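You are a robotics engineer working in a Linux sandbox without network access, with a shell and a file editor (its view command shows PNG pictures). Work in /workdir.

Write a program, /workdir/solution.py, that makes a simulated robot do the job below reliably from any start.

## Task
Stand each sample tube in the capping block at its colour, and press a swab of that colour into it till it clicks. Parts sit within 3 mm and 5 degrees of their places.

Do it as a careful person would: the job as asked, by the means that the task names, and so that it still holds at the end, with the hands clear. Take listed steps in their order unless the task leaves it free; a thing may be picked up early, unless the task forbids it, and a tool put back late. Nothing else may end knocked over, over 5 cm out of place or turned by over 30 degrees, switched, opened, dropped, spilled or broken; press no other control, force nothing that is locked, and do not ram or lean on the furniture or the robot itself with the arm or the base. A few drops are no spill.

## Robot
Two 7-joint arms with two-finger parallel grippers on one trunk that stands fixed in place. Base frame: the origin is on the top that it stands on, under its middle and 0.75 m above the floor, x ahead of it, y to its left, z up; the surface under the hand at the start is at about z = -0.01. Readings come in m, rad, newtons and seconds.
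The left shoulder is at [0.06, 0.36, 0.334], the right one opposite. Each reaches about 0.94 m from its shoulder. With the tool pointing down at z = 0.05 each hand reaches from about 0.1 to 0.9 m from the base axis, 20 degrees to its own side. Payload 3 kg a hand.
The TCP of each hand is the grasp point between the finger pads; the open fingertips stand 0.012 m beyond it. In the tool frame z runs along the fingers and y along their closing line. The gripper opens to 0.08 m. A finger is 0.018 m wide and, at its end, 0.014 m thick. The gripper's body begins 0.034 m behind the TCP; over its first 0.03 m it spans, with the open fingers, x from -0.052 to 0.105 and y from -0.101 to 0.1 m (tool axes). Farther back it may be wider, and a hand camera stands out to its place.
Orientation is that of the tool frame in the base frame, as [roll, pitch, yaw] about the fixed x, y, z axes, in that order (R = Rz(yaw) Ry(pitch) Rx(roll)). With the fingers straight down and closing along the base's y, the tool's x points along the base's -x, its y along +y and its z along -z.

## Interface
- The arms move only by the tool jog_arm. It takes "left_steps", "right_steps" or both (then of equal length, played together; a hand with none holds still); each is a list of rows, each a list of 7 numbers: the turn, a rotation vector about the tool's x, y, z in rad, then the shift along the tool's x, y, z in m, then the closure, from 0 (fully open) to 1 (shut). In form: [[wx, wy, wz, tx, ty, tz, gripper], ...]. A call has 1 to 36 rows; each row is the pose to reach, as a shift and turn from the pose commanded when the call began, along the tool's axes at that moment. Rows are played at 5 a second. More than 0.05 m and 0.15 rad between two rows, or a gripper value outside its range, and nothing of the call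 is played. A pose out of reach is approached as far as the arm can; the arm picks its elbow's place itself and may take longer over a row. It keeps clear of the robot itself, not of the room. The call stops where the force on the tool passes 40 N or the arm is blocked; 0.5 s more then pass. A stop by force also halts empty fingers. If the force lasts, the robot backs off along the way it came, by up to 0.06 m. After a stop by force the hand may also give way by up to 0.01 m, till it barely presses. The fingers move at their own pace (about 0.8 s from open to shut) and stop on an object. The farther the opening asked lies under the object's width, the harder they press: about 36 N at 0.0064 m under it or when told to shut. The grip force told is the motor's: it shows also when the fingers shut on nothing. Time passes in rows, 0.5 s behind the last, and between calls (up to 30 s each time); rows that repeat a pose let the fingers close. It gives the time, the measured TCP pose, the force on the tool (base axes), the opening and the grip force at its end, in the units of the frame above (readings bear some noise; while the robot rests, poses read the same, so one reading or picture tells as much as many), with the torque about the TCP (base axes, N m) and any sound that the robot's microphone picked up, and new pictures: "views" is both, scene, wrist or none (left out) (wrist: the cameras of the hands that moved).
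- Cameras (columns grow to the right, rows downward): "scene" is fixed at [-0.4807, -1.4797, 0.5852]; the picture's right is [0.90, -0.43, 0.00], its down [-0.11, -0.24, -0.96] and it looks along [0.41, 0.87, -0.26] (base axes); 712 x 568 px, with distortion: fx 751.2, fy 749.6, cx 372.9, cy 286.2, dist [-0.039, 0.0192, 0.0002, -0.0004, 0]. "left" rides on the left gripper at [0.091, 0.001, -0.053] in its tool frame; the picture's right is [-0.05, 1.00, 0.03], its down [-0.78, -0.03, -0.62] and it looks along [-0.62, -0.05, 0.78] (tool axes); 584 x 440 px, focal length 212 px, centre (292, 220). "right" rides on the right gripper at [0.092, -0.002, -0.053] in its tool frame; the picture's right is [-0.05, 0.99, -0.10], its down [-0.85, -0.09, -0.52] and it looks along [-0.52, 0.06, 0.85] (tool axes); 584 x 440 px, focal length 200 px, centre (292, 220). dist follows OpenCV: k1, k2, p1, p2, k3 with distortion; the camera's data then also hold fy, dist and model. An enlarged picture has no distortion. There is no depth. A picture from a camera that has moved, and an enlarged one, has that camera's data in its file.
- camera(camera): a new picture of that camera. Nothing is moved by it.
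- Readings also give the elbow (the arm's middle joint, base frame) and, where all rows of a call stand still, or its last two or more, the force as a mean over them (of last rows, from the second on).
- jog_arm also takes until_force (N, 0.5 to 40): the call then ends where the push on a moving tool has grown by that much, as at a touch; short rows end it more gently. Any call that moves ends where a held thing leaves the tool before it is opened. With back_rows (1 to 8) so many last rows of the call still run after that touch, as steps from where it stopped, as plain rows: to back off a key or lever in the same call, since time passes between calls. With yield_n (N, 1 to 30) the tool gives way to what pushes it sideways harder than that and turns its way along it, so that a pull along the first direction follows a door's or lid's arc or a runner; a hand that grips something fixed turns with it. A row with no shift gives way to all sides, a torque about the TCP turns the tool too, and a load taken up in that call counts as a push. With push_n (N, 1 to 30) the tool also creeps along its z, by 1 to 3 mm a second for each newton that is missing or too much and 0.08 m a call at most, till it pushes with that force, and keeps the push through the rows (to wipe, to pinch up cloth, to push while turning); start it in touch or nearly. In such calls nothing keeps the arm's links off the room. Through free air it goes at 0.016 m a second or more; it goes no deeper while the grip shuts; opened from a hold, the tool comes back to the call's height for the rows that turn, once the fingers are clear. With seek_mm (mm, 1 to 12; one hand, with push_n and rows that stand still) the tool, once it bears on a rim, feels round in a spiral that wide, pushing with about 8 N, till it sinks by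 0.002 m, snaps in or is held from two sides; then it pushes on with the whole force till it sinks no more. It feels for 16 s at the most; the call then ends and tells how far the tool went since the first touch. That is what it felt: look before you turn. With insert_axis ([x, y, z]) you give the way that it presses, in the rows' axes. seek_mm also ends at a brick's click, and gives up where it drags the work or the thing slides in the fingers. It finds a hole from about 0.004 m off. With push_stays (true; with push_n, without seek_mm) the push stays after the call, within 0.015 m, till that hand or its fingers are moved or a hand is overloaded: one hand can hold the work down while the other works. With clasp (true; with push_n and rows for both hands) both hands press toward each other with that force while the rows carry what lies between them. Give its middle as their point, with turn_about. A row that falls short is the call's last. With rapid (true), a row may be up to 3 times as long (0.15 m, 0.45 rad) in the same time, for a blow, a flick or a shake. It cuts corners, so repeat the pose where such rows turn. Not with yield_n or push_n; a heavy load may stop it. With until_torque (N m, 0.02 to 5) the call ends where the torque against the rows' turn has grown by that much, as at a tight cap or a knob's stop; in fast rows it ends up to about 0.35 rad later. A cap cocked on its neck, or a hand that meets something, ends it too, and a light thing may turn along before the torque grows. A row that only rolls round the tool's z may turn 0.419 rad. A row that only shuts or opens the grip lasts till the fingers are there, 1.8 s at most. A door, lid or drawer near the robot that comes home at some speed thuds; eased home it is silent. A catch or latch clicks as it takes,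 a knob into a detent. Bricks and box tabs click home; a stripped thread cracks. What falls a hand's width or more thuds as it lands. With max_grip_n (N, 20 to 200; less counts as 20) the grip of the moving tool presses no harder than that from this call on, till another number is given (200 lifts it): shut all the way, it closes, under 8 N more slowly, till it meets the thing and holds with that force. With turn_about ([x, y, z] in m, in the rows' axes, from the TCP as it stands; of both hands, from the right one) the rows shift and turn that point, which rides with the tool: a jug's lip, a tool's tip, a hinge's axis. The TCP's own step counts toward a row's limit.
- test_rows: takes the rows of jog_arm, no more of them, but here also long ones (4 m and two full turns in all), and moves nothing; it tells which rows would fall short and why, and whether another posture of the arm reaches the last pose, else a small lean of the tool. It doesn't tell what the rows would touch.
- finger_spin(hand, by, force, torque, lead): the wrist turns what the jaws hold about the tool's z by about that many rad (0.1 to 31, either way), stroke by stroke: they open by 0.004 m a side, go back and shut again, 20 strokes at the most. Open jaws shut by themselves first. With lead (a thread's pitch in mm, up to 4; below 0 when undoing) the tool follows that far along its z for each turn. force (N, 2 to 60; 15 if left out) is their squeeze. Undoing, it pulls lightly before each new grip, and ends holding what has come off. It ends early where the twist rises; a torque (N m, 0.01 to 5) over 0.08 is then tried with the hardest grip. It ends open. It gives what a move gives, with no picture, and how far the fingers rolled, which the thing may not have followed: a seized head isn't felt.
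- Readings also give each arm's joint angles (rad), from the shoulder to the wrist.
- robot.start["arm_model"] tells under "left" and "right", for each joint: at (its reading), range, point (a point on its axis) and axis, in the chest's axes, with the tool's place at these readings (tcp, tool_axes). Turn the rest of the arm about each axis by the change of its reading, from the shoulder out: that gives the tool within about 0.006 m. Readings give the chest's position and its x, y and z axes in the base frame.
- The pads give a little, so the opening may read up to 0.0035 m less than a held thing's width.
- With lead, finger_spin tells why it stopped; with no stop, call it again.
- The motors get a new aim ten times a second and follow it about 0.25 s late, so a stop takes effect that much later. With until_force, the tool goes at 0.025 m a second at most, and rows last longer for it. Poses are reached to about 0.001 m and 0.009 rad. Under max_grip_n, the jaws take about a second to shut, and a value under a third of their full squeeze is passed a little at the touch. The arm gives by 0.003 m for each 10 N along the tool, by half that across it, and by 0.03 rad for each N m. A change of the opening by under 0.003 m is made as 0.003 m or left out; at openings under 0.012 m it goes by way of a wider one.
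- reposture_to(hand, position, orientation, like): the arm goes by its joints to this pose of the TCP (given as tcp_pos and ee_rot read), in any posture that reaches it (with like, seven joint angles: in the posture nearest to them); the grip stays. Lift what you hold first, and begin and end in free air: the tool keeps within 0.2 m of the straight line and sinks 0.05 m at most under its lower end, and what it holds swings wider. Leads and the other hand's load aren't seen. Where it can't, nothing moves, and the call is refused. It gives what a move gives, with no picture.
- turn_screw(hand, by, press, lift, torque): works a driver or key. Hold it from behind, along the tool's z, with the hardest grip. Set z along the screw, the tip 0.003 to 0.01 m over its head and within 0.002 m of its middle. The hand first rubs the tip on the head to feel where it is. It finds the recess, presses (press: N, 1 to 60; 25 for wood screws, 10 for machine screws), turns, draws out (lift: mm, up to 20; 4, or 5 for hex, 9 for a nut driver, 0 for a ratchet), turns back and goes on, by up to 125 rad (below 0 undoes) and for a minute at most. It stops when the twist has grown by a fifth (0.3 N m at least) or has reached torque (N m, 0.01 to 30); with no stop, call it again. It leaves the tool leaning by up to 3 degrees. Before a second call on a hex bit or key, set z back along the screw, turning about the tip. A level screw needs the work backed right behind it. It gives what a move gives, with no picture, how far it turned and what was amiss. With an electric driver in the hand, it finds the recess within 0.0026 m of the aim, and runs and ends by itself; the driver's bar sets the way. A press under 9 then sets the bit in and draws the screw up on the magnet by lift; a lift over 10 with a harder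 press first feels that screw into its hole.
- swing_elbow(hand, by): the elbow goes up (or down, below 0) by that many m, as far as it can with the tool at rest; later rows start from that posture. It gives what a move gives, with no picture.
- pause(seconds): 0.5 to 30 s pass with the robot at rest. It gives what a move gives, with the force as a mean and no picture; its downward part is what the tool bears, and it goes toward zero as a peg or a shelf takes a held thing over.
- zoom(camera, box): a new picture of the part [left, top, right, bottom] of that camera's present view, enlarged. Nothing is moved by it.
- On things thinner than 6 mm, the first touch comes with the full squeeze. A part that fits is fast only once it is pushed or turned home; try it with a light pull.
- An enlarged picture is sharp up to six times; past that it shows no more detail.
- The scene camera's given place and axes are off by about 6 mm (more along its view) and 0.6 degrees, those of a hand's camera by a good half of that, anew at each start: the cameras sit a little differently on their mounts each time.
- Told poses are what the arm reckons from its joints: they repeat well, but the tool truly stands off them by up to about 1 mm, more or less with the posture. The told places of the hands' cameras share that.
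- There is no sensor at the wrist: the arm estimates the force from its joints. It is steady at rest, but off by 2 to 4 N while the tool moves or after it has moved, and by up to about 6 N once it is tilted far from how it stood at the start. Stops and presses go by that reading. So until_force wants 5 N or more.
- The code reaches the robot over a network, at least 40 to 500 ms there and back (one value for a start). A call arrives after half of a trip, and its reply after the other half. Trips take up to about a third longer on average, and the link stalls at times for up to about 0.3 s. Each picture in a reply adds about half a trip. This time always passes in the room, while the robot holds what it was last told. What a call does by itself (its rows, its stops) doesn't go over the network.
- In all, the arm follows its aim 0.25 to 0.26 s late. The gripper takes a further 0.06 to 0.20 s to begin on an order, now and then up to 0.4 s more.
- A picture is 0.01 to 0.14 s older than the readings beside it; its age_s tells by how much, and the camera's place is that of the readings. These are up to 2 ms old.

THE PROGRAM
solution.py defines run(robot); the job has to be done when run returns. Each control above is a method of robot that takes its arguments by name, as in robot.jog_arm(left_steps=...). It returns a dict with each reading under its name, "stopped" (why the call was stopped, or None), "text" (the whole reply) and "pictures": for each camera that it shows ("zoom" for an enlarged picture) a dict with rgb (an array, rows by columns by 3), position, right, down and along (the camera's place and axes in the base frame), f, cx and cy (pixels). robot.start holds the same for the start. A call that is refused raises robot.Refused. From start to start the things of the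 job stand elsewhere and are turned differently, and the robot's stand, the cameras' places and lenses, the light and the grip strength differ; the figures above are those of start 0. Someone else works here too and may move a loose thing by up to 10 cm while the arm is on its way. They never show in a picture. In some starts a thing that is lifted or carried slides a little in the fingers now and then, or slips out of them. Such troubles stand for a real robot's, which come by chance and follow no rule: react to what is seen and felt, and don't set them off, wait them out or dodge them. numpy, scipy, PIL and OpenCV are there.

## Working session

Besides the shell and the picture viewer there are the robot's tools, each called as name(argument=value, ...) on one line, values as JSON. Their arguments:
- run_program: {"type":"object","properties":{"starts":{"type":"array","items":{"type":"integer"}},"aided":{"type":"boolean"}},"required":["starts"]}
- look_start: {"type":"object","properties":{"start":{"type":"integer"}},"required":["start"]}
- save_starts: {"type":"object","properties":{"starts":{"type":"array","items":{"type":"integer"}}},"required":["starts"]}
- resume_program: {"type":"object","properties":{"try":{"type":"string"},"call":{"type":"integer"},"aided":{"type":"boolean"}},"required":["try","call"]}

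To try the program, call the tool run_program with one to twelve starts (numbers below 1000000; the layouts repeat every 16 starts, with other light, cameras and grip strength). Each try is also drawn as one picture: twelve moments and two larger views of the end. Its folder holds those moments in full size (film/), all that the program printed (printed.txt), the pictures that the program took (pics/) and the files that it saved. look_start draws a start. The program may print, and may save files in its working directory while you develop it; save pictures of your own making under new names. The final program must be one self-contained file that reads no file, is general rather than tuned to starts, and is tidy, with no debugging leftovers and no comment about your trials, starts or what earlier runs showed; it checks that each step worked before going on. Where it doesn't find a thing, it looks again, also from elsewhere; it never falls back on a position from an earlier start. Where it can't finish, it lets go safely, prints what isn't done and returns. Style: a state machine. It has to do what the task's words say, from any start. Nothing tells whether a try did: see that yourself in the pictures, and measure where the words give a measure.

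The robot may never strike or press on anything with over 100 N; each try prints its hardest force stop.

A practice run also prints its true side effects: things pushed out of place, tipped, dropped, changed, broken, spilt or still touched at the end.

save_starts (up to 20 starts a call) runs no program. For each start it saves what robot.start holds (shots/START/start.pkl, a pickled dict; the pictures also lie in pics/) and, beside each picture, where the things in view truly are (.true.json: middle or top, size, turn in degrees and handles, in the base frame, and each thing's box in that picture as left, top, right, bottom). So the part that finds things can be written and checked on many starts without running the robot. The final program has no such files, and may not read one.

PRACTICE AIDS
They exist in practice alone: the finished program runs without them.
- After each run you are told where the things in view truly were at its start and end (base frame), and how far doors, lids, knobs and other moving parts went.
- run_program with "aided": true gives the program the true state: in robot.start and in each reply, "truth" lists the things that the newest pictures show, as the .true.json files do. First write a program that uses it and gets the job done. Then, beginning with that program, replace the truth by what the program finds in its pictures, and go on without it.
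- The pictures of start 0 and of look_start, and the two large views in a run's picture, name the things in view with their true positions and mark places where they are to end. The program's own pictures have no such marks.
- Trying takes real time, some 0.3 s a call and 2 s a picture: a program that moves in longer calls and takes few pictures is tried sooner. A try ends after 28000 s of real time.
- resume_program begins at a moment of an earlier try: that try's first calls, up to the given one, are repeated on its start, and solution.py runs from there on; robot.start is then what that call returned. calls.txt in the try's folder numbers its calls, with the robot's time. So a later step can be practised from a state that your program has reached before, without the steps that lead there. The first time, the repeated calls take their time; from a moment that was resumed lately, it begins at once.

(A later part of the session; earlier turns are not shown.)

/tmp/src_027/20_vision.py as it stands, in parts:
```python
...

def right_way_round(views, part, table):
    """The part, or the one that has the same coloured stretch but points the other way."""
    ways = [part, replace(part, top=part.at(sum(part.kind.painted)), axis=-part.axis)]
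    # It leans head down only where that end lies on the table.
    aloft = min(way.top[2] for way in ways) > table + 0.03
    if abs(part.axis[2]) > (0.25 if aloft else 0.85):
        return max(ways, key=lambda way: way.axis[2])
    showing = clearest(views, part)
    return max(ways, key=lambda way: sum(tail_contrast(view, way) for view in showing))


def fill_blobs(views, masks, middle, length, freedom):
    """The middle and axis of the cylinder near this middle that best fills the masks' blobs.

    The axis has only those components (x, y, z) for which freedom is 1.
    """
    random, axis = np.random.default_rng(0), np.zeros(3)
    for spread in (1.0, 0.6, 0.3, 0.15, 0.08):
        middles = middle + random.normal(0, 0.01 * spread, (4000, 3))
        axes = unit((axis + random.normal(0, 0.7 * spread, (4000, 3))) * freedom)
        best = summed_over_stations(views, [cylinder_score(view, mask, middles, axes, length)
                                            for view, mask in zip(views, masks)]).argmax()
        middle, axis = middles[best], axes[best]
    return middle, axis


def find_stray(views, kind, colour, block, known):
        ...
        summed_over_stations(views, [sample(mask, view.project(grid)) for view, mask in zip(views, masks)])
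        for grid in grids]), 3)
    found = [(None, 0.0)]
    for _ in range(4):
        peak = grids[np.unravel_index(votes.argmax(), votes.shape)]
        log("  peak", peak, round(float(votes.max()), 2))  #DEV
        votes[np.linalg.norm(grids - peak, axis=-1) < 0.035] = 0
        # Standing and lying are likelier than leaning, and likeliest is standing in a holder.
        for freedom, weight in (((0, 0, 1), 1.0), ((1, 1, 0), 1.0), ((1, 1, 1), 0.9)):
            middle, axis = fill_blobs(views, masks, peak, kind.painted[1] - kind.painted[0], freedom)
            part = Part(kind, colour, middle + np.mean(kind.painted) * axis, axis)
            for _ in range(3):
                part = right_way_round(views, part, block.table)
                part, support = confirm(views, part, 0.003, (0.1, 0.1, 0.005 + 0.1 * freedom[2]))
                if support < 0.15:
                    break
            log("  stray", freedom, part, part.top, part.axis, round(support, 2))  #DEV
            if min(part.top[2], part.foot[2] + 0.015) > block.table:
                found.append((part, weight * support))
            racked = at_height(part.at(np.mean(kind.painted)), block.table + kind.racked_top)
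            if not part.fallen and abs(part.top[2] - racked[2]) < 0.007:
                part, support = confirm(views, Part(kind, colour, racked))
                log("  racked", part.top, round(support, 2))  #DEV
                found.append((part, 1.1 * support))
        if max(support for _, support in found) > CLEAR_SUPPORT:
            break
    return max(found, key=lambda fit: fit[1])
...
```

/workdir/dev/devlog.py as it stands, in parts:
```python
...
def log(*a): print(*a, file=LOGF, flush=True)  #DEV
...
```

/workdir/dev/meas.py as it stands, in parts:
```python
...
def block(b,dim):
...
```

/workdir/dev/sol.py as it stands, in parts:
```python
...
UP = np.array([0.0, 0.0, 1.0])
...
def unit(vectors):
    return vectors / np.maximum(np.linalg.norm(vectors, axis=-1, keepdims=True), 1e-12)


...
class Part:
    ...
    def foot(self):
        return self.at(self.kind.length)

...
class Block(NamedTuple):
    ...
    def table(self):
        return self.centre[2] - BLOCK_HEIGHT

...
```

```bash
cd /workdir && cat dev/t_stray.py dev/devlog.py build.sh dev/holders.py; ls runs | tail -30
```

```text
"""t_stray.py RUNPREFIX [-v]: replays the later surveys"""
import sys,glob,time; sys.path.insert(0,'/workdir/dev')
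from replay import *
from multiprocessing import Pool
cv2.setNumThreads(1)
K=dict(tube=S.TUBE,swab=S.SWAB); un=lambda p: S.Part(K[p[0]],p[1],np.array(p[2]),np.array(p[3]))
V='-v' in sys.argv
def one(a):
    name,n0,n1=a; r=Run(name); sn=[s for s in r.L['extra']['snaps'] if s['n']==n0 and s['state']=='SURVEY'][0]
    msgs=[]; S.log=lambda *a: msgs.append(' '.join(map(str,a))) if V and a[0][0]==' ' else None
    ids=[i for i,e in enumerate(r.pics) if n0<e['n']<=n1]
    f0={c:r.L['start']['pictures'][c]['f'] for c in ('left','right')}
    views=[(i,r.view(i)) for i in ids]; stations=list(dict.fromkeys(v.station for _,v in views))
    close=[v for k,(i,v) in enumerate(views) if k and views[k-1][1].station==v.station]
    class R: truth=[t for i in ids for t in (r.pics[i]['truth'] or [])]
    out=[]
    for ns in sorted({4,len(stations)}):
        j=S.Job.__new__(S.Job); j.block=r.block; j.seated={(K[k],s):un(p) for k,s,p in sn['seated']}; j.racked={K[k]:[np.array(t) for t in v] for k,v in sn['racked'].items()}; j.loose=[]
        t=time.process_time(); ok=j.take_stock([v for v in close if v.station in stations[:ns]])
        odd=[p for p in j.loose if p.fallen or abs(p.top[2]-j.block.table-p.kind.racked_top)>0.003]
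        out.append(f"{name} #{n0} st{ns} {ok} n={len(j.loose)+len(j.seated)} {time.process_time()-t:.0f}s "+'; '.join(f"{p} {p.top.round(3)} {S.err(R,p)}" for p in odd)); out+=msgs; msgs.clear()
    return '\n'.join(out)
jobs=[]
for a in sys.argv[1:]:
  if a[0]=='-': continue
  pre,_,only=a.partition(':')
  for d in sorted(glob.glob(f'/workdir/runs/{pre}')+glob.glob(f'/workdir/runs/{pre}_*')):
    sn=pickle.load(open(d+'/log.pkl','rb'))['extra']['snaps']
    ep=[(d.split('/')[-1],a['n'],b['n']) for a,b in zip(sn,sn[1:]) if a['state']=='SURVEY']
    jobs+=[e for e in ep[0 if only else 1:] if not only or e[1]==int(only)]
with Pool(4) as p:
    for o in p.imap(one,jobs): print(o)
np.set_printoptions(precision=4, suppress=True, linewidth=200, legacy="1.25")  #DEV
import pickle, time  #DEV
def log(*a): print(*a, file=LOGF, flush=True)  #DEV
LOGF = open("log.txt", "w")  #DEV
class Spy:  #DEV
    def __init__(s, robot): s._r = robot; s.start = robot.start; s.Refused = robot.Refused; s.n = 0; s.pics = []; s.truth = robot.start.get("truth"); s.last = robot.start  #DEV
    def __getattr__(s, name):  #DEV
        def call(**kw):  #DEV
            r = getattr(s._r, name)(**kw); s.n += 1  #DEV
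            if name == "zoom": s.truth = r.get("truth"); s.pics.append(dict(n=s.n, cam=kw["camera"], pic=r["pictures"]["zoom"], truth=s.truth, state=getattr(s, "_state", None), last={k: v for k, v in s.last.items() if k.startswith(kw["camera"])})); log("  #", s.n, "zoom", kw)  #DEV
            elif name != "test_rows":  #DEV
                s.last = r; h = kw.get("hand") or ("left" if "left_steps" in kw else "right")  #DEV
                log("  #", s.n, name, h, r["clock"], r[h + "_tcp_pos"], "q", r[h + "_joint angles"], "F", r[h + "_force"], "w", r[h + "_grip_width"], r[h + "_finger_force"], {k: v for k, v in kw.items() if "steps" not in k}, [(k, v) for k, v in r.items() if k not in s.start and "allow" not in k and "mean" not in k and "head" not in k])  #DEV
            return r  #DEV
        if name.startswith("_"): raise AttributeError(name)  #DEV
        return call  #DEV
    def save(s):  #DEV
        for e in s.pics: e["pic"] = dict(e["pic"], rgb=cv2.imencode(".png", e["pic"]["rgb"])[1])  #DEV
        pickle.dump(dict(start=s.start, pics=s.pics, extra=EXTRA), open("log.pkl", "wb"))  #DEV
EXTRA = {}  #DEV
def err(robot, p):  #DEV
    T = [t for t in (robot.truth or []) if t["name"].endswith(p.kind.name) and t["name"].startswith(COLOURS[p.colour])]  #DEV
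    if not T: return ""  #DEV
    c = p.at(p.kind.length / 2); t = min(T, key=lambda t: np.linalg.norm(c - t["centre"]))  #DEV
    return f"ERR {np.round((c - t['centre']) * 1e3, 1)} tilt {np.degrees(p.tilt):.1f}/{t['tilt']}"  #DEV
def plain(p): return p and (p.kind.name, p.colour, p.top.tolist(), p.axis.tolist())  #DEV
def snapshot(job, state):  #DEV
    t = job.transfer  #DEV
    EXTRA.setdefault("snaps", []).append(dict(n=job.robot.n, state=state.name, block=job.block and (job.block.centre.tolist(), float(job.block.yaw), job.block.colours), loose=[plain(p) for p in job.loose], racked={k.name: [t.tolist() for t in v] for k, v in job.racked.items()}, nroom=len(EXTRA.get("rooms", [])), seated=[(k.name, s, plain(p)) for (k, s), p in job.seated.items()], held=plain(job.held), arms={a.name: (a.camera.turn.tolist(), a.camera.shift.tolist(), float(a.first_bearing), a.opening) for a in job.arms}, transfer=t and (t.arm.name, plain(t.part), plain(t.seat), t.slot, t.depth, [x.tolist() for x in t.pick], [x.tolist() for x in t.place])))  #DEV
RESUME = None  #DEV
DROPS = {6: "lean", 8: "lean", 10: "lean", 11: "lean"}  #DEV
def restore(job, state):  #DEV
    if not RESUME: return state  #DEV
    import base64, zlib  #DEV
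    d = pickle.loads(zlib.decompress(base64.b64decode(RESUME))); K = dict(tube=TUBE, swab=SWAB)  #DEV
    un = lambda p: p and Part(K[p[0]], p[1], np.array(p[2]), np.array(p[3]))  #DEV
    job.block = Block(np.array(d["block"][0]), *d["block"][1:]); job.calibrated = True; job.loose = [un(p) for p in d["loose"]]; job.seated = {(K[k], s): un(p) for k, s, p in d["seated"]}; job.held = un(d["held"])  #DEV
    job.racked = {K[k]: [np.array(t) for t in v] for k, v in d["racked"].items()}; job.planner.parts = job.loose + list(job.seated.values())  #DEV
    for a in job.arms: t, s, a.first_bearing, a.opening = d["arms"][a.name]; a.camera.turn, a.camera.shift = np.array(t), np.array(s); EXTRA[a.name] = (a.camera.turn, a.camera.shift, tuple(job.block))  #DEV
    if d["room"] is not None: job.planner.room = Room([], job.block); job.planner.room.heights = np.array(d["room"]); job.planner.room.trim([]); EXTRA["rooms"] = [job.planner.room.heights]  #DEV
    t = d["transfer"]  #DEV
    if t: job.transfer = Transfer(0, job.arms[t[0] == "right"], next((p for p in job.loose if plain(p) == t[1]), un(t[1])), un(t[2]), t[3], t[4], Pose(*map(np.array, t[5])), Pose(*map(np.array, t[6])))  #DEV
    return State[d["state"]]  #DEV
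def maybe_drop(job, above):  #DEV
    job.carries = getattr(job, "carries", 0) + 1  #DEV
    if DROPS.pop("random", None):  #DEV
        g = np.random.default_rng(int(job.robot.start["pictures"]["scene"]["rgb"].sum())); DROPS.update({k: (g.uniform(0.02, 0.2) if g.random() < 0.5 else g.uniform(0.2, 1.0)) for k in (0, 2, 4, 6, 8, 10)}); log("DROPS", DROPS)  #DEV
    if DROPS.get(len(job.seated)) == "lean":  #DEV
        if not job.transfer.part.upright or job.retries: return  #DEV
        DROPS.pop(len(job.seated)); g = np.random.default_rng(int(job.robot.start["pictures"]["scene"]["rgb"].sum()) + job.carries); p = job.arm.pose; hole = at_height(job.transfer.part.top, job.block.table + 0.1)  #DEV
        a = job.arm; up = g.uniform(0.002, 0.014)  #DEV
        for k in range(40):  #DEV
            q = p.turned(g.uniform(-1.5, 1.5) * UP, hole).shifted(up * UP); w = [q.turned(t, hole) for t in portions(-g.uniform(0.65, 0.8) * q.axes[:, 1], 14)]; back = w[-1].shifted(-0.04 * w[-1].axes[:, 2] + 0.01 * UP)  #DEV
            if job.planner.cost(a, w + [back], job.planner.other(a).facing, [job.transfer.part]).max() < 15 and a.reachable_share(a.sweep(p, q) + w + [back]) == 1: break  #DEV
        else: return  #DEV
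        a.travel(a.sweep(p, q)); a.follow(w); a.grip(WORK_OPENING); a.travel(a.sweep(a.pose, back)); a.travel(a.sweep(a.pose, q.at_height(0.2))); raise Setback("test lean")  #DEV
    if len(job.seated) in DROPS:  #DEV
        way = job.planner.route(job.arm, job.arm.pose, above, CARRY_HEIGHT); job.arm.travel(way[:int(len(way) * DROPS.pop(len(job.seated)))]); job.arm.grip(WORK_OPENING); raise Setback("test drop")  #DEV
#!/bin/bash
# ./build.sh dev | final
cd /workdir
if [ "$1" = final ]; then cat src/*.py | grep -v '#DEV$' > solution.py
else cat src/10_geometry.py dev/devlog.py src/[2-9]*.py > solution.py; cp solution.py dev/sol.py; fi
python3 -m py_compile solution.py && wc -l solution.py
"""changes of the other things' true poses through aided runs"""
import sys,glob,pickle,numpy as np
for a in sys.argv[1:]:
  for d in sorted(glob.glob(f'/workdir/runs/{a}*')):
    try: L=pickle.load(open(d+'/log.pkl','rb'))
    except Exception: continue
    last={}; first={}; out=[]
    for e in L['pics']:
        for t in e['truth'] or []:
            n=t['name']
            if 'capped' in n or n.endswith('sample tube'): continue
            v=np.r_[np.array(t['centre'])*1e3,t['yaw'],t.get('tilt',0)]; first.setdefault(n,v); o=last.setdefault(n,v)
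            if abs(v-o)[:3].max()>2.5 or abs((v-o)[3]+180)%360-180>2.5 or abs(v-o)[4]>2: out.append(f"   #{e['n']} {e['state']} {n} {(v-first[n]).round()}"); last[n]=v
    print(d.split('/')[-1],len(first)); print('\n'.join(out)) if out else 0
025_start109
026_start109
027_start112
027_start113
027_start114
027_start115
027_start116
027_start117
027_start118
027_start119
027_start120
027_start121
027_start122
027_start123
028_start123
029_start123
030_start115
030_start117
030_start119
030_start123
031_start115
031_start117
031_start119
031_start123
032_start112
032_start114
032_start116
032_start118
032_start121
032_start122
```

```bash
cd /workdir && sed -n 190,345p src/20_vision.py
```

```text
def fit_outline(views, outline_of, spread, reach):
    """The change, of about the given spread, that lays outline_of(change, view) on the edges.

    Edges are first sought within reach (metres). Also gives, for each view, the share of the
    outline that lies on an edge in the end.
    """
    spread = np.array(spread)
    change = np.zeros(len(spread))

    def gaps(change, view, edges):
        pixels, normals, found = edges
        return np.sum((view.project(outline_of(change, view)[:, :3]) - pixels) * normals, axis=1)[found]

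    def misfit(change, traced):
        scaled = np.concatenate([gaps(change, view, edges) / width for view, edges, width in traced])
        return np.r_[softened(scaled), change / spread]

    scales = [view.scale(outline_of(change, view)[:, :3].mean(axis=0)) for view in views]
    for fraction in (1.0, 0.5, 0.2, 0.0):
        traced = []
        for view, scale in zip(views, scales):
            pixels = np.clip(max(fraction * reach, 0.0007) * scale, 2.5, 40)
            traced.append((view, trace(view, outline_of(change, view), pixels), pixels / 5))
        change = least_squares(misfit, change, x_scale=spread, args=(traced,), max_nfev=12).x
    return change, [np.sum(abs(gaps(change, view, edges)) < max(1.2, 0.0005 * scale)) / len(edges[2])
                    for (view, edges, _), scale in zip(traced, scales)]


def fit_part(views, part, shift, tip, reach=0.003):
    """The part as the views show it, and how well each view agrees.

    It is expected to have shifted by about shift (x, y, z) and tipped by about tip.
    """
    def nudged(change):
        axis = unit(part.axis + change[3:] - part.axis * (change[3:] @ part.axis))
        return replace(part, top=part.top + change[:3], axis=axis)

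    change, shares = fit_outline(views, lambda change, view: part_outline(nudged(change), view.eye, part.fallen),
                                 [*shift, *np.broadcast_to(tip, 3)], reach)
    return nudged(change), shares


def outline_contrast(view, outline, gap):
    """How much more of its colour lies just inside the outline than just outside it."""
    step = gap * outline[:, 6:9]
    inside, outside = view.paint_at(np.array([outline[:, :3] - step, outline[:, :3] + step]))
    return np.mean((inside - outside)[np.arange(len(outline)), outline[:, 9].astype(int)])


def part_contrast(view, part, gap):
    return outline_contrast(view, part_outline(part, view.eye, part.fallen), gap)


# ----------------------------------------------------------------------------------------
# Finding things
# ----------------------------------------------------------------------------------------

WORK_AREA = np.array([[-0.05, -0.75], [0.80, 0.75]])
LEAST_SUPPORT = 0.4  # shares of a part's outline that lie on edges in the views
CLEAR_SUPPORT = 0.65


def in_work_area(points):
    return np.all((points[..., :2] > WORK_AREA[0]) & (points[..., :2] < WORK_AREA[1]), axis=-1)


def level_grid(low, high, step, z):
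    xs, ys = np.arange(low[0], high[0], step), np.arange(low[1], high[1], step)
    return np.stack([*np.meshgrid(xs, ys, indexing="ij"), np.full((len(xs), len(ys)), z)], axis=-1)


def find_patches(view, z):
    """Places and colours of the blobs that could be patches of the block at the height z."""
    places, colours = [], []
    for colour in range(len(COLOURS)):
        mask = (view.paint[..., colour] > 0.5).astype(np.uint8)
        _, _, stats, middles = cv2.connectedComponentsWithStats(mask)
        for pixel_count, middle in zip(stats[1:, cv2.CC_STAT_AREA], middles[1:]):
            if pixel_count < 8:
                continue
            place, right, below = view.on_level(middle + np.array([[0, 0], [1, 0], [0, 1]]), z)
            area = pixel_count * abs(np.cross(right - place, below - place)[2])
            if in_work_area(place) and 0.45 < area / np.prod(PATCH_SIZE) < 1.6:
                places.append(place)
                colours.append(colour)
    return np.array(places), np.array(colours)


def find_block(view, z):
    """The block, where the view shows its whole row of patches at about the height z."""
    places, colours = find_patches(view, z)
    best_error, block = 0.004, None
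    for first, last in itertools.permutations(places, 2):
        row = last - first
        across = np.cross(UP, unit(row))
        # The patches lie on the side of the holes that faces the worker.
        if across[0] < 0 or abs(np.linalg.norm(row) / (HOLE_COUNT - 1) / HOLE_PITCH - 1) > 0.12:
            continue
        distances = flat_distance(np.linspace(first, last, HOLE_COUNT)[:, None], places)
        error = distances.min(axis=1).max()
        if error < best_error:
            best_error = error
            block = Block((first + last) / 2 + PATCH_OFFSET * across, bearing(row),
                          tuple(int(colour) for colour in colours[distances.argmin(axis=1)]))
    return block


def calibrate_on_block(camera, views, block):
    """Corrects the camera's mounting so that all views agree on the block, and gives that."""
    def outline_of(change, _):
        camera.correct(change[4:])
        return block_outline(block.nudged(change))

    change, shares = fit_outline(views, outline_of, [0.02] * 3 + [0.1] + [0.003] * 3 + [0.003] * 3, 0.010)
    camera.correct(change[4:])
    return block.nudged(change), shares


def balance_on_block(camera, views, block):
    """Corrects the camera's colour cast so that the block is white between its patches."""
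    between = np.array([[block.patch(slot + 0.5) for slot in range(HOLE_COUNT - 1)]])
    white = np.nanmedian([sample(view.rgb, view.project(between), np.nan) for view in views], axis=(0, 1, 2))
    camera.gains = np.clip(camera.gains * white.mean() / white, 0.85, 1.15)


def colour_clusters(view, table):
    """Boxes (pixels) round the largest groups of coloured things in the work area."""
    rows, columns = np.nonzero(view.paint.max(axis=2) > 0.8)
    near = in_work_area(view.on_level(np.c_[columns, rows], table + 0.06))
    mask = np.zeros(view.rgb.shape[:2], np.uint8)
    mask[rows[near], columns[near]] = 1
    count, groups, stats, _ = cv2.connectedComponentsWithStats(cv2.dilate(mask, np.ones((25, 25), np.uint8)))
    weights = np.bincount(groups[mask > 0], minlength=count)
    return [(stats[group, :2], stats[group, :2] + stats[group, 2:4])
            for group in np.argsort(-weights)[:6] if weights[group] >= 12]


def upright_score(view, kind, tops):
    """For a grid of places: how much each colour looks like an upright part with its top there."""
    front = unit((view.eye - tops) * [1, 1, 0])
    side = np.cross(UP, front)

    def paint(depth, angle, radius=PART_RADIUS, outside=0.0):
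        spoke = np.cos(angle) * front + np.sin(angle) * side
        return view.paint_at(tops - depth * UP + radius * spoke, outside)

    def end(depth, inward):
        return np.mean([paint(depth + inward, angle) - paint(depth - inward, angle, outside=1.0)
                        for angle in (-0.9, 0.0, 0.9)], axis=0)

    def flanks(depth):
        return np.min([paint(depth, angle, 0.007) - paint(depth, angle, 0.012, 1.0) / 2
                       for angle in (-1.3, 1.3)], axis=0)

    if kind is TUBE:
```

```bash
cd /workdir && export OMP_NUM_THREADS=1 && time python3 dev/t_stray.py 032_start116:364 -v
```

```text
032_start116 #364 st4 False n=12 49s red swab [0.349 0.196 0.117] ERR [-1.2  1.   1.6] tilt 59.4/57; red swab [0.128 0.14  0.006] ERR [  1.   43.8 -38.4] tilt 89.3/150; blue swab [0.3   0.221 0.111] ERR [-2.3  0.3  0.1] tilt 67.3/66
  peak [0.135  0.145  0.0155] 3.47
  stray (0, 0, 1) red swab [0.1408 0.1451 0.041 ] [0.0791 0.0047 0.9969] 0.43
  stray (1, 1, 0) red swab [0.1285 0.1396 0.0063] [-0.483  -0.8755  0.0126] 0.59
  stray (1, 1, 1) red swab [0.1418 0.146  0.0226] [ 0.4919 -0.0548  0.869 ] 0.67
  peak [0.345  0.205  0.1065] 1.96
  stray (0, 0, 1) red swab [0.3393 0.2098 0.1325] [ 0.0036 -0.2174  0.9761] 0.41
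  stray (1, 1, 0) red swab [0.351  0.1932 0.1056] [ 0.4418 -0.8971 -0.0025] 0.56
  stray (1, 1, 1) red swab [0.3488 0.1957 0.1166] [ 0.3452 -0.7881  0.5097] 0.95
  peak [0.135  0.145  0.0155] 3.47
  stray (0, 0, 1) red swab [0.1408 0.1451 0.041 ] [0.0791 0.0047 0.9969] 0.43
  stray (1, 1, 0) red swab [0.1285 0.1396 0.0063] [-0.483  -0.8755  0.0126] 0.59
  stray (1, 1, 1) red swab [0.1418 0.146  0.0226] [ 0.4919 -0.0548  0.869 ] 0.67
  peak [ 0.485  -0.07    0.0575] 1.22
  stray (0, 0, 1) red swab [ 0.4839 -0.067   0.0705] [ 0.2296 -0.0207  0.9731] 0.42
  stray (1, 1, 0) red swab [ 0.4869 -0.0777  0.062 ] [ 0.7501 -0.6614  0.0028] 0.17
  stray (1, 1, 1) red swab [ 0.4928 -0.0679  0.0623] [ 0.4523 -0.0437  0.8908] 0.28
  peak [ 0.495  -0.015   0.0715] 1.19
  stray (0, 0, 1) red swab [ 0.494  -0.0138  0.0791] [ 0.164  -0.0513  0.9851] 0.35
  stray (1, 1, 0) red swab [ 0.5065 -0.0189  0.0601] [ 0.875  -0.4842  0.0004] 0.14
  stray (1, 1, 1) red swab [ 0.5014 -0.0129  0.0734] [0.3234 0.0029 0.9463] 0.41
  peak [0.145  0.135  0.0505] 1.04
  stray (0, 0, 1) red swab [0.1367 0.1456 0.0278] [ 0.2006 -0.0306  0.9792] 0.55
  stray (1, 1, 0) red swab [0.1292 0.1305 0.0155] [-0.4683 -0.8834  0.0159] 0.41
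  stray (1, 1, 1) red swab [0.1415 0.1461 0.0225] [ 0.4811 -0.0534  0.875 ] 0.67
  peak [0.305  0.235  0.0995] 1.92
  stray (0, 0, 1) blue swab [0.3005 0.2379 0.128 ] [-0.0507  0.4366  0.8982] 0.53
  stray (1, 1, 0) blue swab [0.2999 0.2202 0.1047] [-0.1964 -0.9805  0.0032] 0.55
  stray (1, 1, 1) blue swab [0.2999 0.2213 0.1113] [-0.1598 -0.9085  0.3862] 0.91
032_start116 #364 st10 True n=12 38s red swab [0.129 0.139 0.007] ERR [ -2.4  45.6 -37.7] tilt 89.6/150; red swab [0.347 0.198 0.119] ERR [  6.8  -9.5 -12.7] tilt 34.8/57; blue swab [0.301 0.222 0.114] ERR [-0.8 -0.7  0.3] tilt 64.5/66
  peak [0.135  0.145  0.0155] 8.54
  stray (0, 0, 1) red swab [0.1359 0.1456 0.0257] [ 0.187  -0.0404  0.9815] 0.58
  stray (1, 1, 0) red swab [0.1295 0.1392 0.0066] [-0.4016 -0.9158  0.0061] 0.66
  stray (1, 1, 1) red swab [0.1424 0.1462 0.0234] [ 0.4955 -0.0691  0.8659] 0.77
  peak [0.345  0.205  0.1065] 5.66
  stray (0, 0, 1) red swab [0.3468 0.1984 0.1195] [ 0.163  -0.5473  0.8209] 0.68
  stray (1, 1, 0) red swab [0.3513 0.1932 0.1058] [ 0.4876 -0.8731 -0.0049] 0.68
  stray (1, 1, 1) red swab [0.3495 0.1924 0.1044] [ 0.3946 -0.917  -0.0588] 0.74
  peak [0.305  0.24   0.0995] 5.64
  stray (0, 0, 1) blue swab [0.3042 0.2323 0.1189] [0.0768 0.1238 0.9893] 0.41
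  racked [0.3042 0.2313 0.1185] 0.34
  stray (1, 1, 0) blue swab [0.3032 0.2197 0.1056] [-0.081  -0.9967  0.0025] 0.65
  stray (1, 1, 1) blue swab [0.3013 0.2215 0.1139] [-0.1619 -0.888   0.4303] 0.99
real	1m28.993s
user	1m26.771s
sys	0m0.918s
```

```bash
cd /workdir && export OMP_NUM_THREADS=1 && cp -r src /tmp/src_032 && nproc && (time python3 dev/t_stray.py 019 028 029 030 031 032 > /tmp/stray_base.txt) 2>&1 | tail -3; wc -l /tmp/stray_base.txt; cut -c1-260 /tmp/stray_base.txt
```

```text
1
real	0m1.449s
user	0m0.519s
sys	0m0.644s
0 /tmp/stray_base.txt
```

```bash
cd /workdir && export OMP_NUM_THREADS=1 && env -u OMP_NUM_THREADS nproc; python3 dev/t_stray.py 019 028 029 030 031 032 2>&1 | tail -5; ls runs/028* runs/029* runs/030_start115 | head -40; ls runs | grep -c .; ls runs | grep -E "^01[5-9]"
```

```text
2
Traceback (most recent call last):
  File "/workdir/dev/t_stray.py", line 28, in <module>
    sn=pickle.load(open(d+'/log.pkl','rb'))['extra']['snaps']
                   ~~~~^^^^^^^^^^^^^^^^^^^
FileNotFoundError: [Errno 2] No such file or directory: '/workdir/runs/028_start123/log.pkl'
runs/028_start123:
calls.txt
film
film.png
pics
printed.txt
solution.py

runs/029_start123:
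calls.txt
film
film.png
pics
printed.txt
sheet.png
solution.py

runs/030_start115:
calls.txt
film
film.png
log.pkl
log.txt
pics
printed.txt
solution.py
108
015_start0
015_start1
015_start2
015_start4
015_start5
015_start7
015_start8
015_start9
016_start10
016_start12
016_start13
016_start14
016_start15
016_start19
016_start22
016_start27
017_start0
017_start12
017_start2
017_start3
017_start5
017_start7
018_start33
018_start34
018_start35
018_start36
018_start37
018_start38
019_start33
019_start37
019_start39
019_start40
019_start41
019_start42
```

```bash
cd /workdir && export OMP_NUM_THREADS=1 && sed -i 's/Pool(4)/Pool(2)/' dev/t_stray.py && (time python3 dev/t_stray.py 019 031 032 > /tmp/stray_base.txt) 2>&1 | tail -3; wc -l /tmp/stray_base.txt; cut -c1-230 /tmp/stray_base.txt
```

```text
Still running in the background as job /tmp/bash_jobs.1000/a942532605a2 (pid 8054).
```

```bash
cat /tmp/bash_jobs.1000/a942532605a2/stdout
```

```text
real	17m53.633s
user	34m17.083s
sys	0m18.707s
107 /tmp/stray_base.txt
019_start33 #98 st4 True n=12 6s 
019_start33 #196 st4 True n=12 10s blue tube [ 0.146 -0.131  0.122] ERR [-0.   0.8 -0.9] tilt 0.4/1
019_start33 #312 st4 True n=12 11s red tube [0.169 0.168 0.04 ] ERR [-0.8  0.4 -0. ] tilt 90.1/90
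019_start33 #434 st4 True n=12 6s 
019_start33 #538 st4 True n=12 19s green swab [0.342 0.272 0.005] ERR [-0.4  0.6 -3.3] tilt 85.8/90
019_start33 #538 st10 True n=12 19s green swab [0.341 0.272 0.005] ERR [-1.1  0.4  1. ] tilt 89.7/90
019_start33 #638 st4 True n=12 14s green swab [0.342 0.271 0.006] ERR [ 1.7  3.1 -3.7] tilt 84.2/90
019_start33 #703 st4 True n=12 13s green swab [ 0.335 -0.033  0.004] ERR [-1.4  1.8  0.7] tilt 91.1/90
019_start33 #810 st4 True n=12 7s 
019_start37 #108 st4 True n=12 13s 
019_start37 #192 st4 True n=12 13s 
019_start37 #284 st4 False n=11 47s red tube [0.312 0.206 0.131] ERR [-0.2  0.3  0.3] tilt 0.5/0
019_start37 #284 st10 True n=12 19s red tube [0.312 0.207 0.129] ERR [-0.1  0.5 -1.6] tilt 0.5/0
019_start37 #404 st4 False n=12 35s red swab [0.463 0.214 0.005] ERR [-0.4 -0.2  0.6] tilt 89.3/90; red tube [0.312 0.206 0.131] ERR [-0.3  0.1  0.3] tilt 0.3/0
019_start37 #468 st4 False n=12 35s red swab [0.447 0.181 0.005] ERR [-0.6  0.2  1.6] tilt 90.5/90; red tube [0.312 0.206 0.131] ERR [-0.4  0.2  0.1] tilt 0.3/0
019_start37 #514 st4 False n=12 32s red swab [0.446 0.128 0.006] ERR [-0.4  0.3  2.1] tilt 90.6/90; red tube [0.312 0.206 0.131] ERR [-0.4  0.1  0.4] tilt 0.4/0
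019_start37 #624 st4 False n=12 28s red tube [0.312 0.206 0.131] ERR [-0.3  0.3  0.3] tilt 0.5/0
019_start37 #721 st4 False n=12 36s green swab [0.455 0.075 0.004] ERR [-0.  -0.9 -0.7] tilt 89.7/90; red tube [0.311 0.206 0.131] ERR [-0.5  0.2  0.2] tilt 0.2/0
019_start37 #856 st4 False n=12 31s red tube [0.312 0.206 0.131] ERR [-0.3  0.2  0.1] tilt 0.2/0
019_start37 #938 st4 False n=12 33s red tube [0.312 0.206 0.131] ERR [-0.3  0.3  0.2] tilt 0.1/0
019_start37 #1013 st4 True n=12 12s red tube [0.312 0.206 0.131] ERR [-0.3 -0.5 -0. ] tilt 0.2/0
019_start37 #1097 st4 False n=12 30s red tube [0.311 0.206 0.131] ERR [-0.4 -0.6  0.3] tilt 0.4/0
019_start39 #93 st4 True n=12 7s 
019_start39 #172 st4 False n=12 18s 
019_start39 #172 st10 True n=12 12s 
019_start39 #311 st4 True n=12 6s 
019_start39 #398 st4 True n=12 12s red swab [ 0.181 -0.3    0.003] ERR [-0.8  0.3  1.2] tilt 102.3/101
019_start39 #398 st10 True n=12 17s red swab [ 0.185 -0.296  0.008] ERR [-0.5 -5.8 -5.5] tilt 89.9/101
019_start39 #543 st4 False n=12 29s red swab [ 0.209 -0.314  0.005] ERR [-68.2  36.8  -7.6] tilt 90.2/101
019_start39 #543 st10 False n=12 41s red swab [ 0.21  -0.312  0.005] ERR [-71.9  31.6  -8. ] tilt 89.9/101
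019_start39 #714 st4 False n=12 31s red swab [ 0.209 -0.313  0.006] ERR [-68.8  34.7  -6.1] tilt 90.8/101
019_start39 #774 st4 False n=12 25s red swab [ 0.209 -0.314  0.006] ERR [-69.   34.3  -7.1] tilt 90.3/101
019_start39 #774 st10 False n=12 36s red swab [ 0.21  -0.313  0.007] ERR [-68.9  33.3  -6. ] tilt 90.1/101
019_start40 #97 st4 True n=12 7s 
019_start40 #182 st4 True n=12 7s 
019_start40 #276 st4 True n=12 8s 
019_start40 #366 st4 True n=12 12s blue swab [ 0.102 -0.122  0.014] ERR [ 0.  -0.  -1.4] tilt 89.5/90
019_start40 #473 st4 True n=12 14s blue swab [ 0.102 -0.123  0.014] ERR [ 0.1 -0.4 -1.4] tilt 89.8/90
019_start40 #571 st4 True n=12 14s blue swab [ 0.102 -0.123  0.014] ERR [ 0.6  0.6 -0.5] tilt 90.5/90
019_start40 #636 st4 True n=12 12s blue swab [ 0.102 -0.122  0.014] ERR [-0.3 -0.4 -1.4] tilt 89.7/90
019_start41 #96 st4 True n=12 4s 
019_start41 #183 st4 True n=12 6s 
019_start41 #280 st4 True n=12 7s 
019_start41 #366 st4 True n=12 7s 
019_start41 #464 st4 True n=12 7s 
019_start41 #562 st4 False n=12 25s 
019_start42 #148 st4 True n=12 7s 
019_start42 #148 st10 True n=12 10s 
019_start42 #272 st4 True n=12 6s 
019_start42 #272 st10 True n=12 10s 
019_start42 #413 st4 True n=12 6s 
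019_start42 #494 st4 True n=12 7s 
019_start42 #589 st4 True n=12 15s green swab [0.309 0.08  0.125] ERR [-0.  1. -2.] tilt 0.4/0
019_start42 #690 st4 False n=12 23s 
031_start115 #241 st4 False n=12 29s blue swab [0.201 0.219 0.128] ERR [ 0.9 -0.1  0.3] tilt 48.6/49
031_start115 #241 st10 True n=12 22s blue swab [0.201 0.219 0.127] ERR [1.1 0.7 0.7] tilt 49.4/49
031_start115 #334 st4 False n=12 28s blue swab [0.201 0.219 0.128] ERR [0.6 0.3 0.3] tilt 48.7/49
031_start115 #334 st10 True n=12 21s blue swab [0.201 0.219 0.128] ERR [1.1 1.  1.4] tilt 49.8/49
031_start115 #483 st4 True n=12 15s red swab [0.246 0.195 0.129] ERR [1.4 1.2 1.4] tilt 47.5/45
031_start117 #231 st4 True n=12 14s blue swab [ 0.248 -0.002  0.12 ] ERR [-0.1 -0.9  0.3] tilt 56.0/57
031_start117 #333 st4 True n=12 16s blue swab [ 0.2   -0.044  0.118] ERR [0.1 0.3 1. ] tilt 67.0/65
031_start117 #445 st4 True n=12 8s 
031_start117 #496 st4 True n=12 16s green swab [0.258 0.011 0.116] ERR [-0.6 -1.2  0.7] tilt 65.4/64
031_start119 #232 st4 False n=12 23s blue swab [ 0.307 -0.267  0.121] ERR [-0.   0.8 -0.6] tilt 49.5/50
031_start119 #232 st10 True n=12 16s blue swab [ 0.307 -0.267  0.122] ERR [ 0.2  0.7 -0.1] tilt 49.3/50
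031_start119 #365 st4 False n=12 27s red swab [ 0.228 -0.253  0.119] ERR [-0.1  0.6 -0.3] tilt 55.6/56
031_start119 #365 st10 True n=12 18s red swab [ 0.228 -0.253  0.12 ] ERR [-0.4  0.3  1.1] tilt 55.5/56
031_start123 #295 st4 True n=12 15s blue swab [ 0.411 -0.441  0.129] ERR [-1.5 -0.1  3.6] tilt 51.7/50
031_start123 #392 st4 True n=12 14s red swab [ 0.372 -0.504  0.123] ERR [-0.1  0.7 -0.7] tilt 57.5/58
031_start123 #492 st4 False n=12 30s green swab [ 0.431 -0.464  0.125] ERR [-0.8 -0.2  2.3] tilt 61.3/61
031_start123 #492 st10 True n=12 18s green swab [ 0.432 -0.464  0.122] ERR [-0.4  0.3 -0.6] tilt 61.3/61
031_start123 #580 st4 True n=12 13s green swab [ 0.431 -0.464  0.125] ERR [-1.1  0.5  2.3] tilt 61.5/61
031_start123 #580 st10 True n=12 19s green swab [ 0.432 -0.464  0.122] ERR [-0.1  0.7 -0.1] tilt 61.9/61
031_start123 #665 st4 True n=12 13s green swab [ 0.432 -0.464  0.125] ERR [-1.   0.4  2.5] tilt 61.5/61
032_start112 #213 st4 True n=12 11s red swab [0.161 0.159 0.115] ERR [-0.4 -0.3  0.5] tilt 57.2/57
032_start112 #292 st4 True n=12 13s red swab [0.161 0.158 0.115] ERR [-0.5 -0.4  0.5] tilt 58.0/57
032_start112 #375 st4 True n=12 17s green swab [0.151 0.2   0.111] ERR [ 0.  -0.9  1.5] tilt 66.7/66; red swab [0.161 0.158 0.115] ERR [-0.5 -0.4  0.4] tilt 57.8/57
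032_start112 #614 st4 False n=12 33s red swab [0.161 0.159 0.115] ERR [-0.5 -0.3  0.4] tilt 57.5/57; green swab [0.151 0.201 0.112] ERR [-0.3 -0.9  1.3] tilt 66.0/65
032_start112 #614 st10 True n=12 27s red swab [0.161 0.158 0.114] ERR [-0.9 -0.1  0.2] tilt 58.6/57; green swab [0.151 0.201 0.11 ] ERR [-0.6 -0.5  1. ] tilt 67.1/65
032_start112 #705 st4 True n=12 17s red swab [0.161 0.154 0.114] ERR [-0.1  0.4  0.7] tilt 60.7/60; green swab [0.151 0.201 0.112] ERR [ 0.1 -0.9  0.7] tilt 65.0/65
032_start112 #862 st4 True n=12 11s green swab [0.151 0.201 0.111] ERR [-0.4 -0.8  1.3] tilt 66.3/65
032_start114 #185 st4 True n=12 12s red swab [0.133 0.006 0.112] ERR [0.5 0.1 1. ] tilt 65.4/65
032_start114 #276 st4 True n=12 19s green swab [ 0.226 -0.012  0.115] ERR [0.3 0.7 0.6] tilt 58.0/58; red swab [0.133 0.006 0.111] ERR [ 0.3 -0.2  0.8] tilt 65.8/65
032_start114 #400 st4 True n=12 13s green swab [ 0.137 -0.024  0.115] ERR [-0.9  0.6  1. ] tilt 60.0/59
032_start116 #215 st4 True n=12 12s red swab [0.345 0.196 0.117] ERR [-2.3  0.2  1.4] tilt 57.7/56
032_start116 #262 st4 False n=12 41s red swab [0.346 0.197 0.118] ERR [-2.1  0.6  2.4] tilt 58.0/56; red swab [0.128 0.14  0.006] ERR [  1.2  43.7 -38.3] tilt 89.4/150
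032_start116 #364 st4 False n=12 48s red swab [0.349 0.196 0.117] ERR [-1.2  1.   1.6] tilt 59.4/57; red swab [0.128 0.14  0.006] ERR [  1.   43.8 -38.4] tilt 89.3/150; blue swab [0.3   0.221 0.111] ERR [-2.3  0.3  0.1] tilt 67.3/
032_start116 #364 st10 True n=12 36s red swab [0.129 0.139 0.007] ERR [ -2.4  45.6 -37.7] tilt 89.6/150; red swab [0.347 0.198 0.119] ERR [  6.8  -9.5 -12.7] tilt 34.8/57; blue swab [0.301 0.222 0.114] ERR [-0.8 -0.7  0.3] tilt 64
032_start116 #514 st4 False n=12 43s red swab [0.195 0.175 0.113] ERR [ 4.6 -5.5 19.4] tilt 89.5/67; red swab [0.128 0.123 0.021] ERR [  1.8  27.6 -23. ] tilt 89.9/150; blue swab [0.316 0.39  0.113] ERR [-1.7  0.8 -1.2] tilt 64.4/
032_start116 #514 st10 True n=12 36s red swab [0.13  0.139 0.007] ERR [ -3.4  46.4 -36.7] tilt 90.0/150; red swab [0.196 0.175 0.116] ERR [0.9 0.3 1.7] tilt 67.2/67; blue swab [0.317 0.39  0.112] ERR [-0.7  0.5 -0.2] tilt 66.0/64
032_start116 #633 st4 False n=12 33s red swab [0.128 0.139 0.007] ERR [  0.4  44.6 -38. ] tilt 89.4/150; blue swab [0.315 0.391 0.111] ERR [-1.8 -2.3  2.3] tilt 69.7/64
032_start116 #633 st10 False n=12 47s red swab [0.13  0.138 0.008] ERR [ -2.8  45.7 -35.7] tilt 90.5/150; blue swab [0.317 0.39  0.114] ERR [-1.3  0.6 -0.8] tilt 63.7/64
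032_start118 #212 st4 False n=12 22s red swab [0.208 0.181 0.126] ERR [ 0.3 -0.7  0. ] tilt 52.5/53
032_start118 #212 st10 True n=12 16s red swab [0.208 0.181 0.126] ERR [ 0.6 -0.   1.1] tilt 53.0/53
032_start118 #353 st4 True n=12 19s green swab [0.152 0.115 0.119] ERR [ 0.2 -0.1  1.3] tilt 68.2/66; red swab [0.208 0.181 0.125] ERR [ 0.4 -0.7 -0.1] tilt 52.9/53
032_start118 #447 st4 True n=12 14s red swab [0.183 0.186 0.123] ERR [ 0.5 -0.5  0.7] tilt 60.8/60
032_start118 #493 st4 False n=12 32s red swab [0.183 0.186 0.122] ERR [ 0.5 -0.4  0.6] tilt 60.8/60; green swab [0.118 0.188 0.123] ERR [ 0.4 -0.7  0.2] tilt 59.2/60
032_start118 #674 st4 False n=12 20s green swab [0.33  0.046 0.005] ERR [ 2.4  1.3 -2.3] tilt 90.9/90
032_start118 #674 st10 True n=12 18s green swab [0.329 0.045 0.009] ERR [0.1 0.4 0.9] tilt 90.2/90
032_start121 #222 st4 True n=12 13s red swab [0.36  0.111 0.113] ERR [ 0.  -0.1  1. ] tilt 66.0/65
032_start121 #329 st4 True n=12 14s green swab [0.443 0.175 0.115] ERR [-0.7 -0.3  0.2] tilt 62.4/63
032_start121 #430 st4 True n=12 21s red swab [0.421 0.136 0.113] ERR [ 0.1 -0.2  0.2] tilt 65.8/67; green swab [0.443 0.175 0.115] ERR [ 0.2 -0.7 -0.9] tilt 61.2/63
032_start121 #498 st4 True n=12 13s red swab [0.421 0.136 0.114] ERR [-0.1 -1.  -0.4] tilt 65.4/67
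032_start122 #252 st4 True n=12 7s 
032_start122 #347 st4 True n=12 12s green swab [0.354 0.038 0.126] ERR [ 0.3 -0.1 -1.2] tilt 0.8/0
032_start122 #447 st4 False n=12 21s green swab [0.355 0.038 0.122] ERR [ 0.8 -0.5 -5. ] tilt 0.0/0; blue swab [ 0.254 -0.037  0.106] ERR [ 1.   8.1 16.7] tilt 89.5/65
032_start122 #447 st10 True n=12 21s green swab [0.354 0.038 0.122] ERR [ 0.5 -0.2 -5. ] tilt 0.0/0; blue swab [ 0.255 -0.035  0.112] ERR [-0.7 -2.6 -3.2] tilt 61.8/65
```

```bash
cd /workdir && export OMP_NUM_THREADS=1 && python3 - <<'E'
import sys; sys.path.insert(0,'dev')
p='src/20_vision.py'; s=open(p).read()
def sub(a,b):
    global s
    assert s.count(a)==1,(s.count(a),a); s=s.replace(a,b)
sub('''    # It leans head down only where that end lies on the table.
''','''    ways = [way for way in ways if above_table(way, table)] or ways
    # It leans head down only where that end lies on the table.
''')
sub('''def right_way_round(''','''def above_table(part, table):
    return min(part.top[2], part.foot[2] + 0.015) > table


def right_way_round(''')
sub('''            if min(part.top[2], part.foot[2] + 0.015) > block.table:
''','''            if above_table(part, block.table):
''')
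sub('''def fill_blobs(views, masks, middle, length, freedom):''','''def fill_blobs(views, masks, middle, length, steepness):''')
sub('''    The axis has only those components (x, y, z) for which freedom is 1.''','''    The upward component of the axis lies in the range given as steepness.''')
sub('''        axes = unit((axis + random.normal(0, 0.7 * spread, (4000, 3))) * freedom)
''','''        axes = unit(axis + random.normal(0, 0.7 * spread, (4000, 3)))
        upward = np.clip(axes[:, 2:], *steepness)
        axes = unit(axes * [1, 1, 0]) * np.sqrt(1 - upward ** 2) + upward * UP
''')
sub('''        for freedom, weight in (((0, 0, 1), 1.0), ((1, 1, 0), 1.0), ((1, 1, 1), 0.9)):
            middle, axis = fill_blobs(views, masks, peak, kind.painted[1] - kind.painted[0], freedom)''',
'''        for steepness, weight in (((1, 1), 1.0), ((0, 0), 1.0), ((0.4, 0.7), 0.9), ((-1, 1), 0.9)):
            middle, axis = fill_blobs(views, masks, peak, kind.painted[1] - kind.painted[0], steepness)''')
sub("0.005 + 0.1 * freedom[2]","0.005 + 0.1 * max(steepness)")
sub('log("  stray", freedom,','log("  stray", steepness,')
open(p,'w').write(s)
E
./build.sh dev && timeout 570 python3 dev/t_stray.py 032_start116:364 032_start116:514 032_start122:447 019_start39:398 019_start39:543 019_start33:538 032_start118:674 032_start112:375 019_start37:404 | cut -c1-300
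```

```text
2008 solution.py
032_start116 #364 st4 True n=12 32s red swab [ 0.128  0.148 -0.001] ERR [1.7 0.  2.4] tilt 149.8/150; red swab [0.349 0.196 0.117] ERR [-1.2  1.   1.6] tilt 59.4/57; blue swab [0.3   0.221 0.112] ERR [-2.4 -0.4 -0.9] tilt 65.4/66
032_start116 #364 st10 True n=12 44s red swab [ 0.129  0.148 -0.002] ERR [1.4 0.8 2.2] tilt 150.6/150; red swab [0.347 0.198 0.119] ERR [  6.8  -9.5 -12.7] tilt 34.8/57; blue swab [0.301 0.221 0.114] ERR [-0.8 -0.6  0.3] tilt 64.6/66
032_start116 #514 st4 True n=12 28s red swab [ 0.128  0.148 -0.001] ERR [ 0.8 -0.1  2.5] tilt 150.2/150; red swab [0.196 0.175 0.115] ERR [1.  0.1 2.5] tilt 69.1/67; blue swab [0.316 0.39  0.113] ERR [-1.7  0.8 -1.2] tilt 64.4/64
032_start116 #514 st10 True n=12 43s red swab [0.128 0.146 0.001] ERR [ 1.5 -1.6  4.1] tilt 149.9/150; red swab [0.196 0.175 0.116] ERR [0.9 0.3 1.7] tilt 67.2/67; blue swab [0.317 0.39  0.112] ERR [-0.7  0.5 -0.2] tilt 66.0/64
032_start122 #447 st4 False n=12 25s green swab [0.355 0.038 0.122] ERR [ 0.8 -0.5 -5. ] tilt 0.0/0; blue swab [ 0.254 -0.035  0.112] ERR [-0.6 -1.2 -1.7] tilt 63.8/65
032_start122 #447 st10 True n=12 24s green swab [0.354 0.038 0.122] ERR [ 0.5 -0.2 -5. ] tilt 0.0/0; blue swab [ 0.255 -0.035  0.112] ERR [-0.7 -2.6 -3.2] tilt 61.8/65
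019_start39 #398 st4 True n=12 14s red swab [ 0.21  -0.313  0.006] ERR [-71.   32.3  -6.7] tilt 90.5/101
019_start39 #398 st10 True n=12 20s red swab [ 0.185 -0.296  0.008] ERR [-0.5 -5.8 -5.5] tilt 89.9/101
019_start39 #543 st4 True n=12 16s red swab [ 0.182 -0.301  0.001] ERR [-0.1  2.6  4.4] tilt 106.9/101
019_start39 #543 st10 True n=12 29s red swab [ 0.182 -0.3    0.002] ERR [0.1 1.1 1.9] tilt 103.3/101
019_start33 #538 st4 True n=12 23s green swab [0.342 0.272 0.005] ERR [-0.4  0.6 -3.3] tilt 85.8/90
019_start33 #538 st10 True n=12 21s green swab [0.341 0.272 0.005] ERR [-1.1  0.4  1. ] tilt 89.7/90
032_start118 #674 st4 False n=12 26s green swab [0.33  0.046 0.005] ERR [ 2.4  1.3 -2.3] tilt 90.9/90
032_start118 #674 st10 True n=12 19s green swab [0.329 0.045 0.009] ERR [0.1 0.4 0.9] tilt 90.2/90
032_start112 #375 st4 True n=12 20s green swab [0.151 0.2   0.111] ERR [ 0.  -0.9  1.5] tilt 66.6/66; red swab [0.161 0.158 0.115] ERR [-0.5 -0.4  0.4] tilt 57.8/57
019_start37 #404 st4 False n=12 43s red swab [0.463 0.214 0.005] ERR [-0.4 -0.2  0.6] tilt 89.3/90; red tube [0.312 0.206 0.131] ERR [-0.3  0.1  0.3] tilt 0.3/0
```

```bash
cd /workdir && export OMP_NUM_THREADS=1 && timeout 570 python3 dev/t_stray.py 032_start116:364 019_start39:398 -v | cut -c1-200
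```

```text
032_start116 #364 st4 True n=12 32s red swab [ 0.128  0.148 -0.001] ERR [1.7 0.  2.4] tilt 149.8/150; red swab [0.349 0.196 0.117] ERR [-1.2  1.   1.6] tilt 59.4/57; blue swab [0.3   0.221 0.112] ERR 
  peak [0.135  0.145  0.0155] 3.47
  stray (1, 1) red swab [0.1358 0.1456 0.0062] [-0.0217 -0.0027 -0.9998] 0.35
  stray (0, 0) red swab [0.1285 0.1396 0.0063] [-0.4835 -0.8753  0.0126] 0.57
  stray (0.4, 0.7) red swab [ 0.1283  0.1481 -0.0011] [-0.4983  0.0733 -0.8639] 0.82
  stray (-1, 1) red swab [ 0.1283  0.1481 -0.0011] [-0.4981  0.0732 -0.864 ] 0.82
  peak [0.345  0.205  0.1065] 1.96
  stray (1, 1) red swab [0.3393 0.2098 0.1325] [ 0.0036 -0.2174  0.9761] 0.41
  stray (0, 0) red swab [0.351  0.1932 0.1056] [ 0.4421 -0.897  -0.0024] 0.55
  stray (0.4, 0.7) red swab [0.3519 0.1945 0.1021] [ 0.494  -0.8523 -0.1721] 0.53
  stray (-1, 1) red swab [0.3488 0.1957 0.1166] [ 0.3452 -0.7881  0.5097] 0.95
  peak [0.305  0.235  0.0995] 1.92
  stray (1, 1) blue swab [0.3005 0.2379 0.128 ] [-0.0507  0.4366  0.8982] 0.53
  stray (0, 0) blue swab [0.2999 0.2202 0.1045] [-0.1798 -0.9837  0.0032] 0.53
  stray (0.4, 0.7) blue swab [0.3001 0.2214 0.112 ] [-0.1554 -0.8957  0.4166] 0.93
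  stray (-1, 1) blue swab [0.2999 0.2213 0.1113] [-0.1598 -0.9085  0.3862] 0.91
032_start116 #364 st10 True n=12 44s red swab [ 0.129  0.148 -0.002] ERR [1.4 0.8 2.2] tilt 150.6/150; red swab [0.347 0.198 0.119] ERR [  6.8  -9.5 -12.7] tilt 34.8/57; blue swab [0.301 0.221 0.114] 
  peak [0.135  0.145  0.0155] 8.54
  stray (1, 1) red swab [0.1397 0.1444 0.0057] [ 0.0862 -0.0896 -0.9922] 0.45
  stray (0, 0) red swab [0.1296 0.1392 0.0065] [-0.3927 -0.9197  0.0068] 0.66
  stray (0.4, 0.7) red swab [ 0.1286  0.1483 -0.0017] [-0.4862  0.063  -0.8716] 0.83
  stray (-1, 1) red swab [ 0.1287  0.1482 -0.0017] [-0.4853  0.063  -0.8721] 0.83
  peak [0.345  0.205  0.1065] 5.66
  stray (1, 1) red swab [0.3468 0.1984 0.1195] [ 0.163  -0.5473  0.8209] 0.68
  stray (0, 0) red swab [0.3513 0.1932 0.1058] [ 0.4872 -0.8733 -0.0049] 0.68
  stray (0.4, 0.7) red swab [0.3472 0.1972 0.1099] [ 0.4142 -0.8889 -0.1956] 0.48
  stray (-1, 1) red swab [0.3497 0.1926 0.1041] [ 0.4133 -0.9066 -0.0855] 0.71
  peak [0.305  0.24   0.0995] 5.64
  stray (1, 1) blue swab [0.3042 0.2323 0.1189] [0.0768 0.1238 0.9893] 0.41
  racked [0.3042 0.2313 0.1185] 0.34
  stray (0, 0) blue swab [0.3032 0.2197 0.1056] [-0.081  -0.9967  0.0025] 0.65
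  stray (0.4, 0.7) blue swab [0.3013 0.2215 0.1139] [-0.1619 -0.8884  0.4295] 0.99
  stray (-1, 1) blue swab [0.3012 0.2215 0.1139] [-0.1622 -0.888   0.4304] 0.99
019_start39 #398 st4 True n=12 14s red swab [ 0.21  -0.313  0.006] ERR [-71.   32.3  -6.7] tilt 90.5/101
  peak [ 0.195  -0.305   0.0034] 3.9
  stray (1, 1) red swab [ 0.2021 -0.3093  0.0017] [-0.0103 -0.1214 -0.9926] 0.36
  stray (0, 0) red swab [ 0.21   -0.3127  0.0058] [ 0.8908 -0.4544 -0.0088] 0.69
  stray (0.4, 0.7) red swab [ 0.2082 -0.314   0.0035] [ 0.7327 -0.6142 -0.293 ] 0.57
  stray (-1, 1) red swab [ 0.2046 -0.3095  0.0073] [ 0.9064 -0.384   0.1761] 0.49
019_start39 #398 st10 True n=12 20s red swab [ 0.185 -0.296  0.008] ERR [-0.5 -5.8 -5.5] tilt 89.9/101
  peak [ 0.195  -0.305   0.0034] 9.76
  stray (1, 1) red swab [ 0.2031 -0.307   0.016 ] [0.1896 0.1033 0.9764] 0.51
  stray (0, 0) red swab [ 0.1851 -0.2963  0.0076] [-0.8439  0.5365  0.0022] 0.83
  stray (0.4, 0.7) red swab [ 0.1824 -0.3     0.0022] [-0.9116  0.3113 -0.2685] 0.81
  stray (-1, 1) red swab [ 0.1824 -0.3     0.0022] [-0.9116  0.3118 -0.2679] 0.81
```

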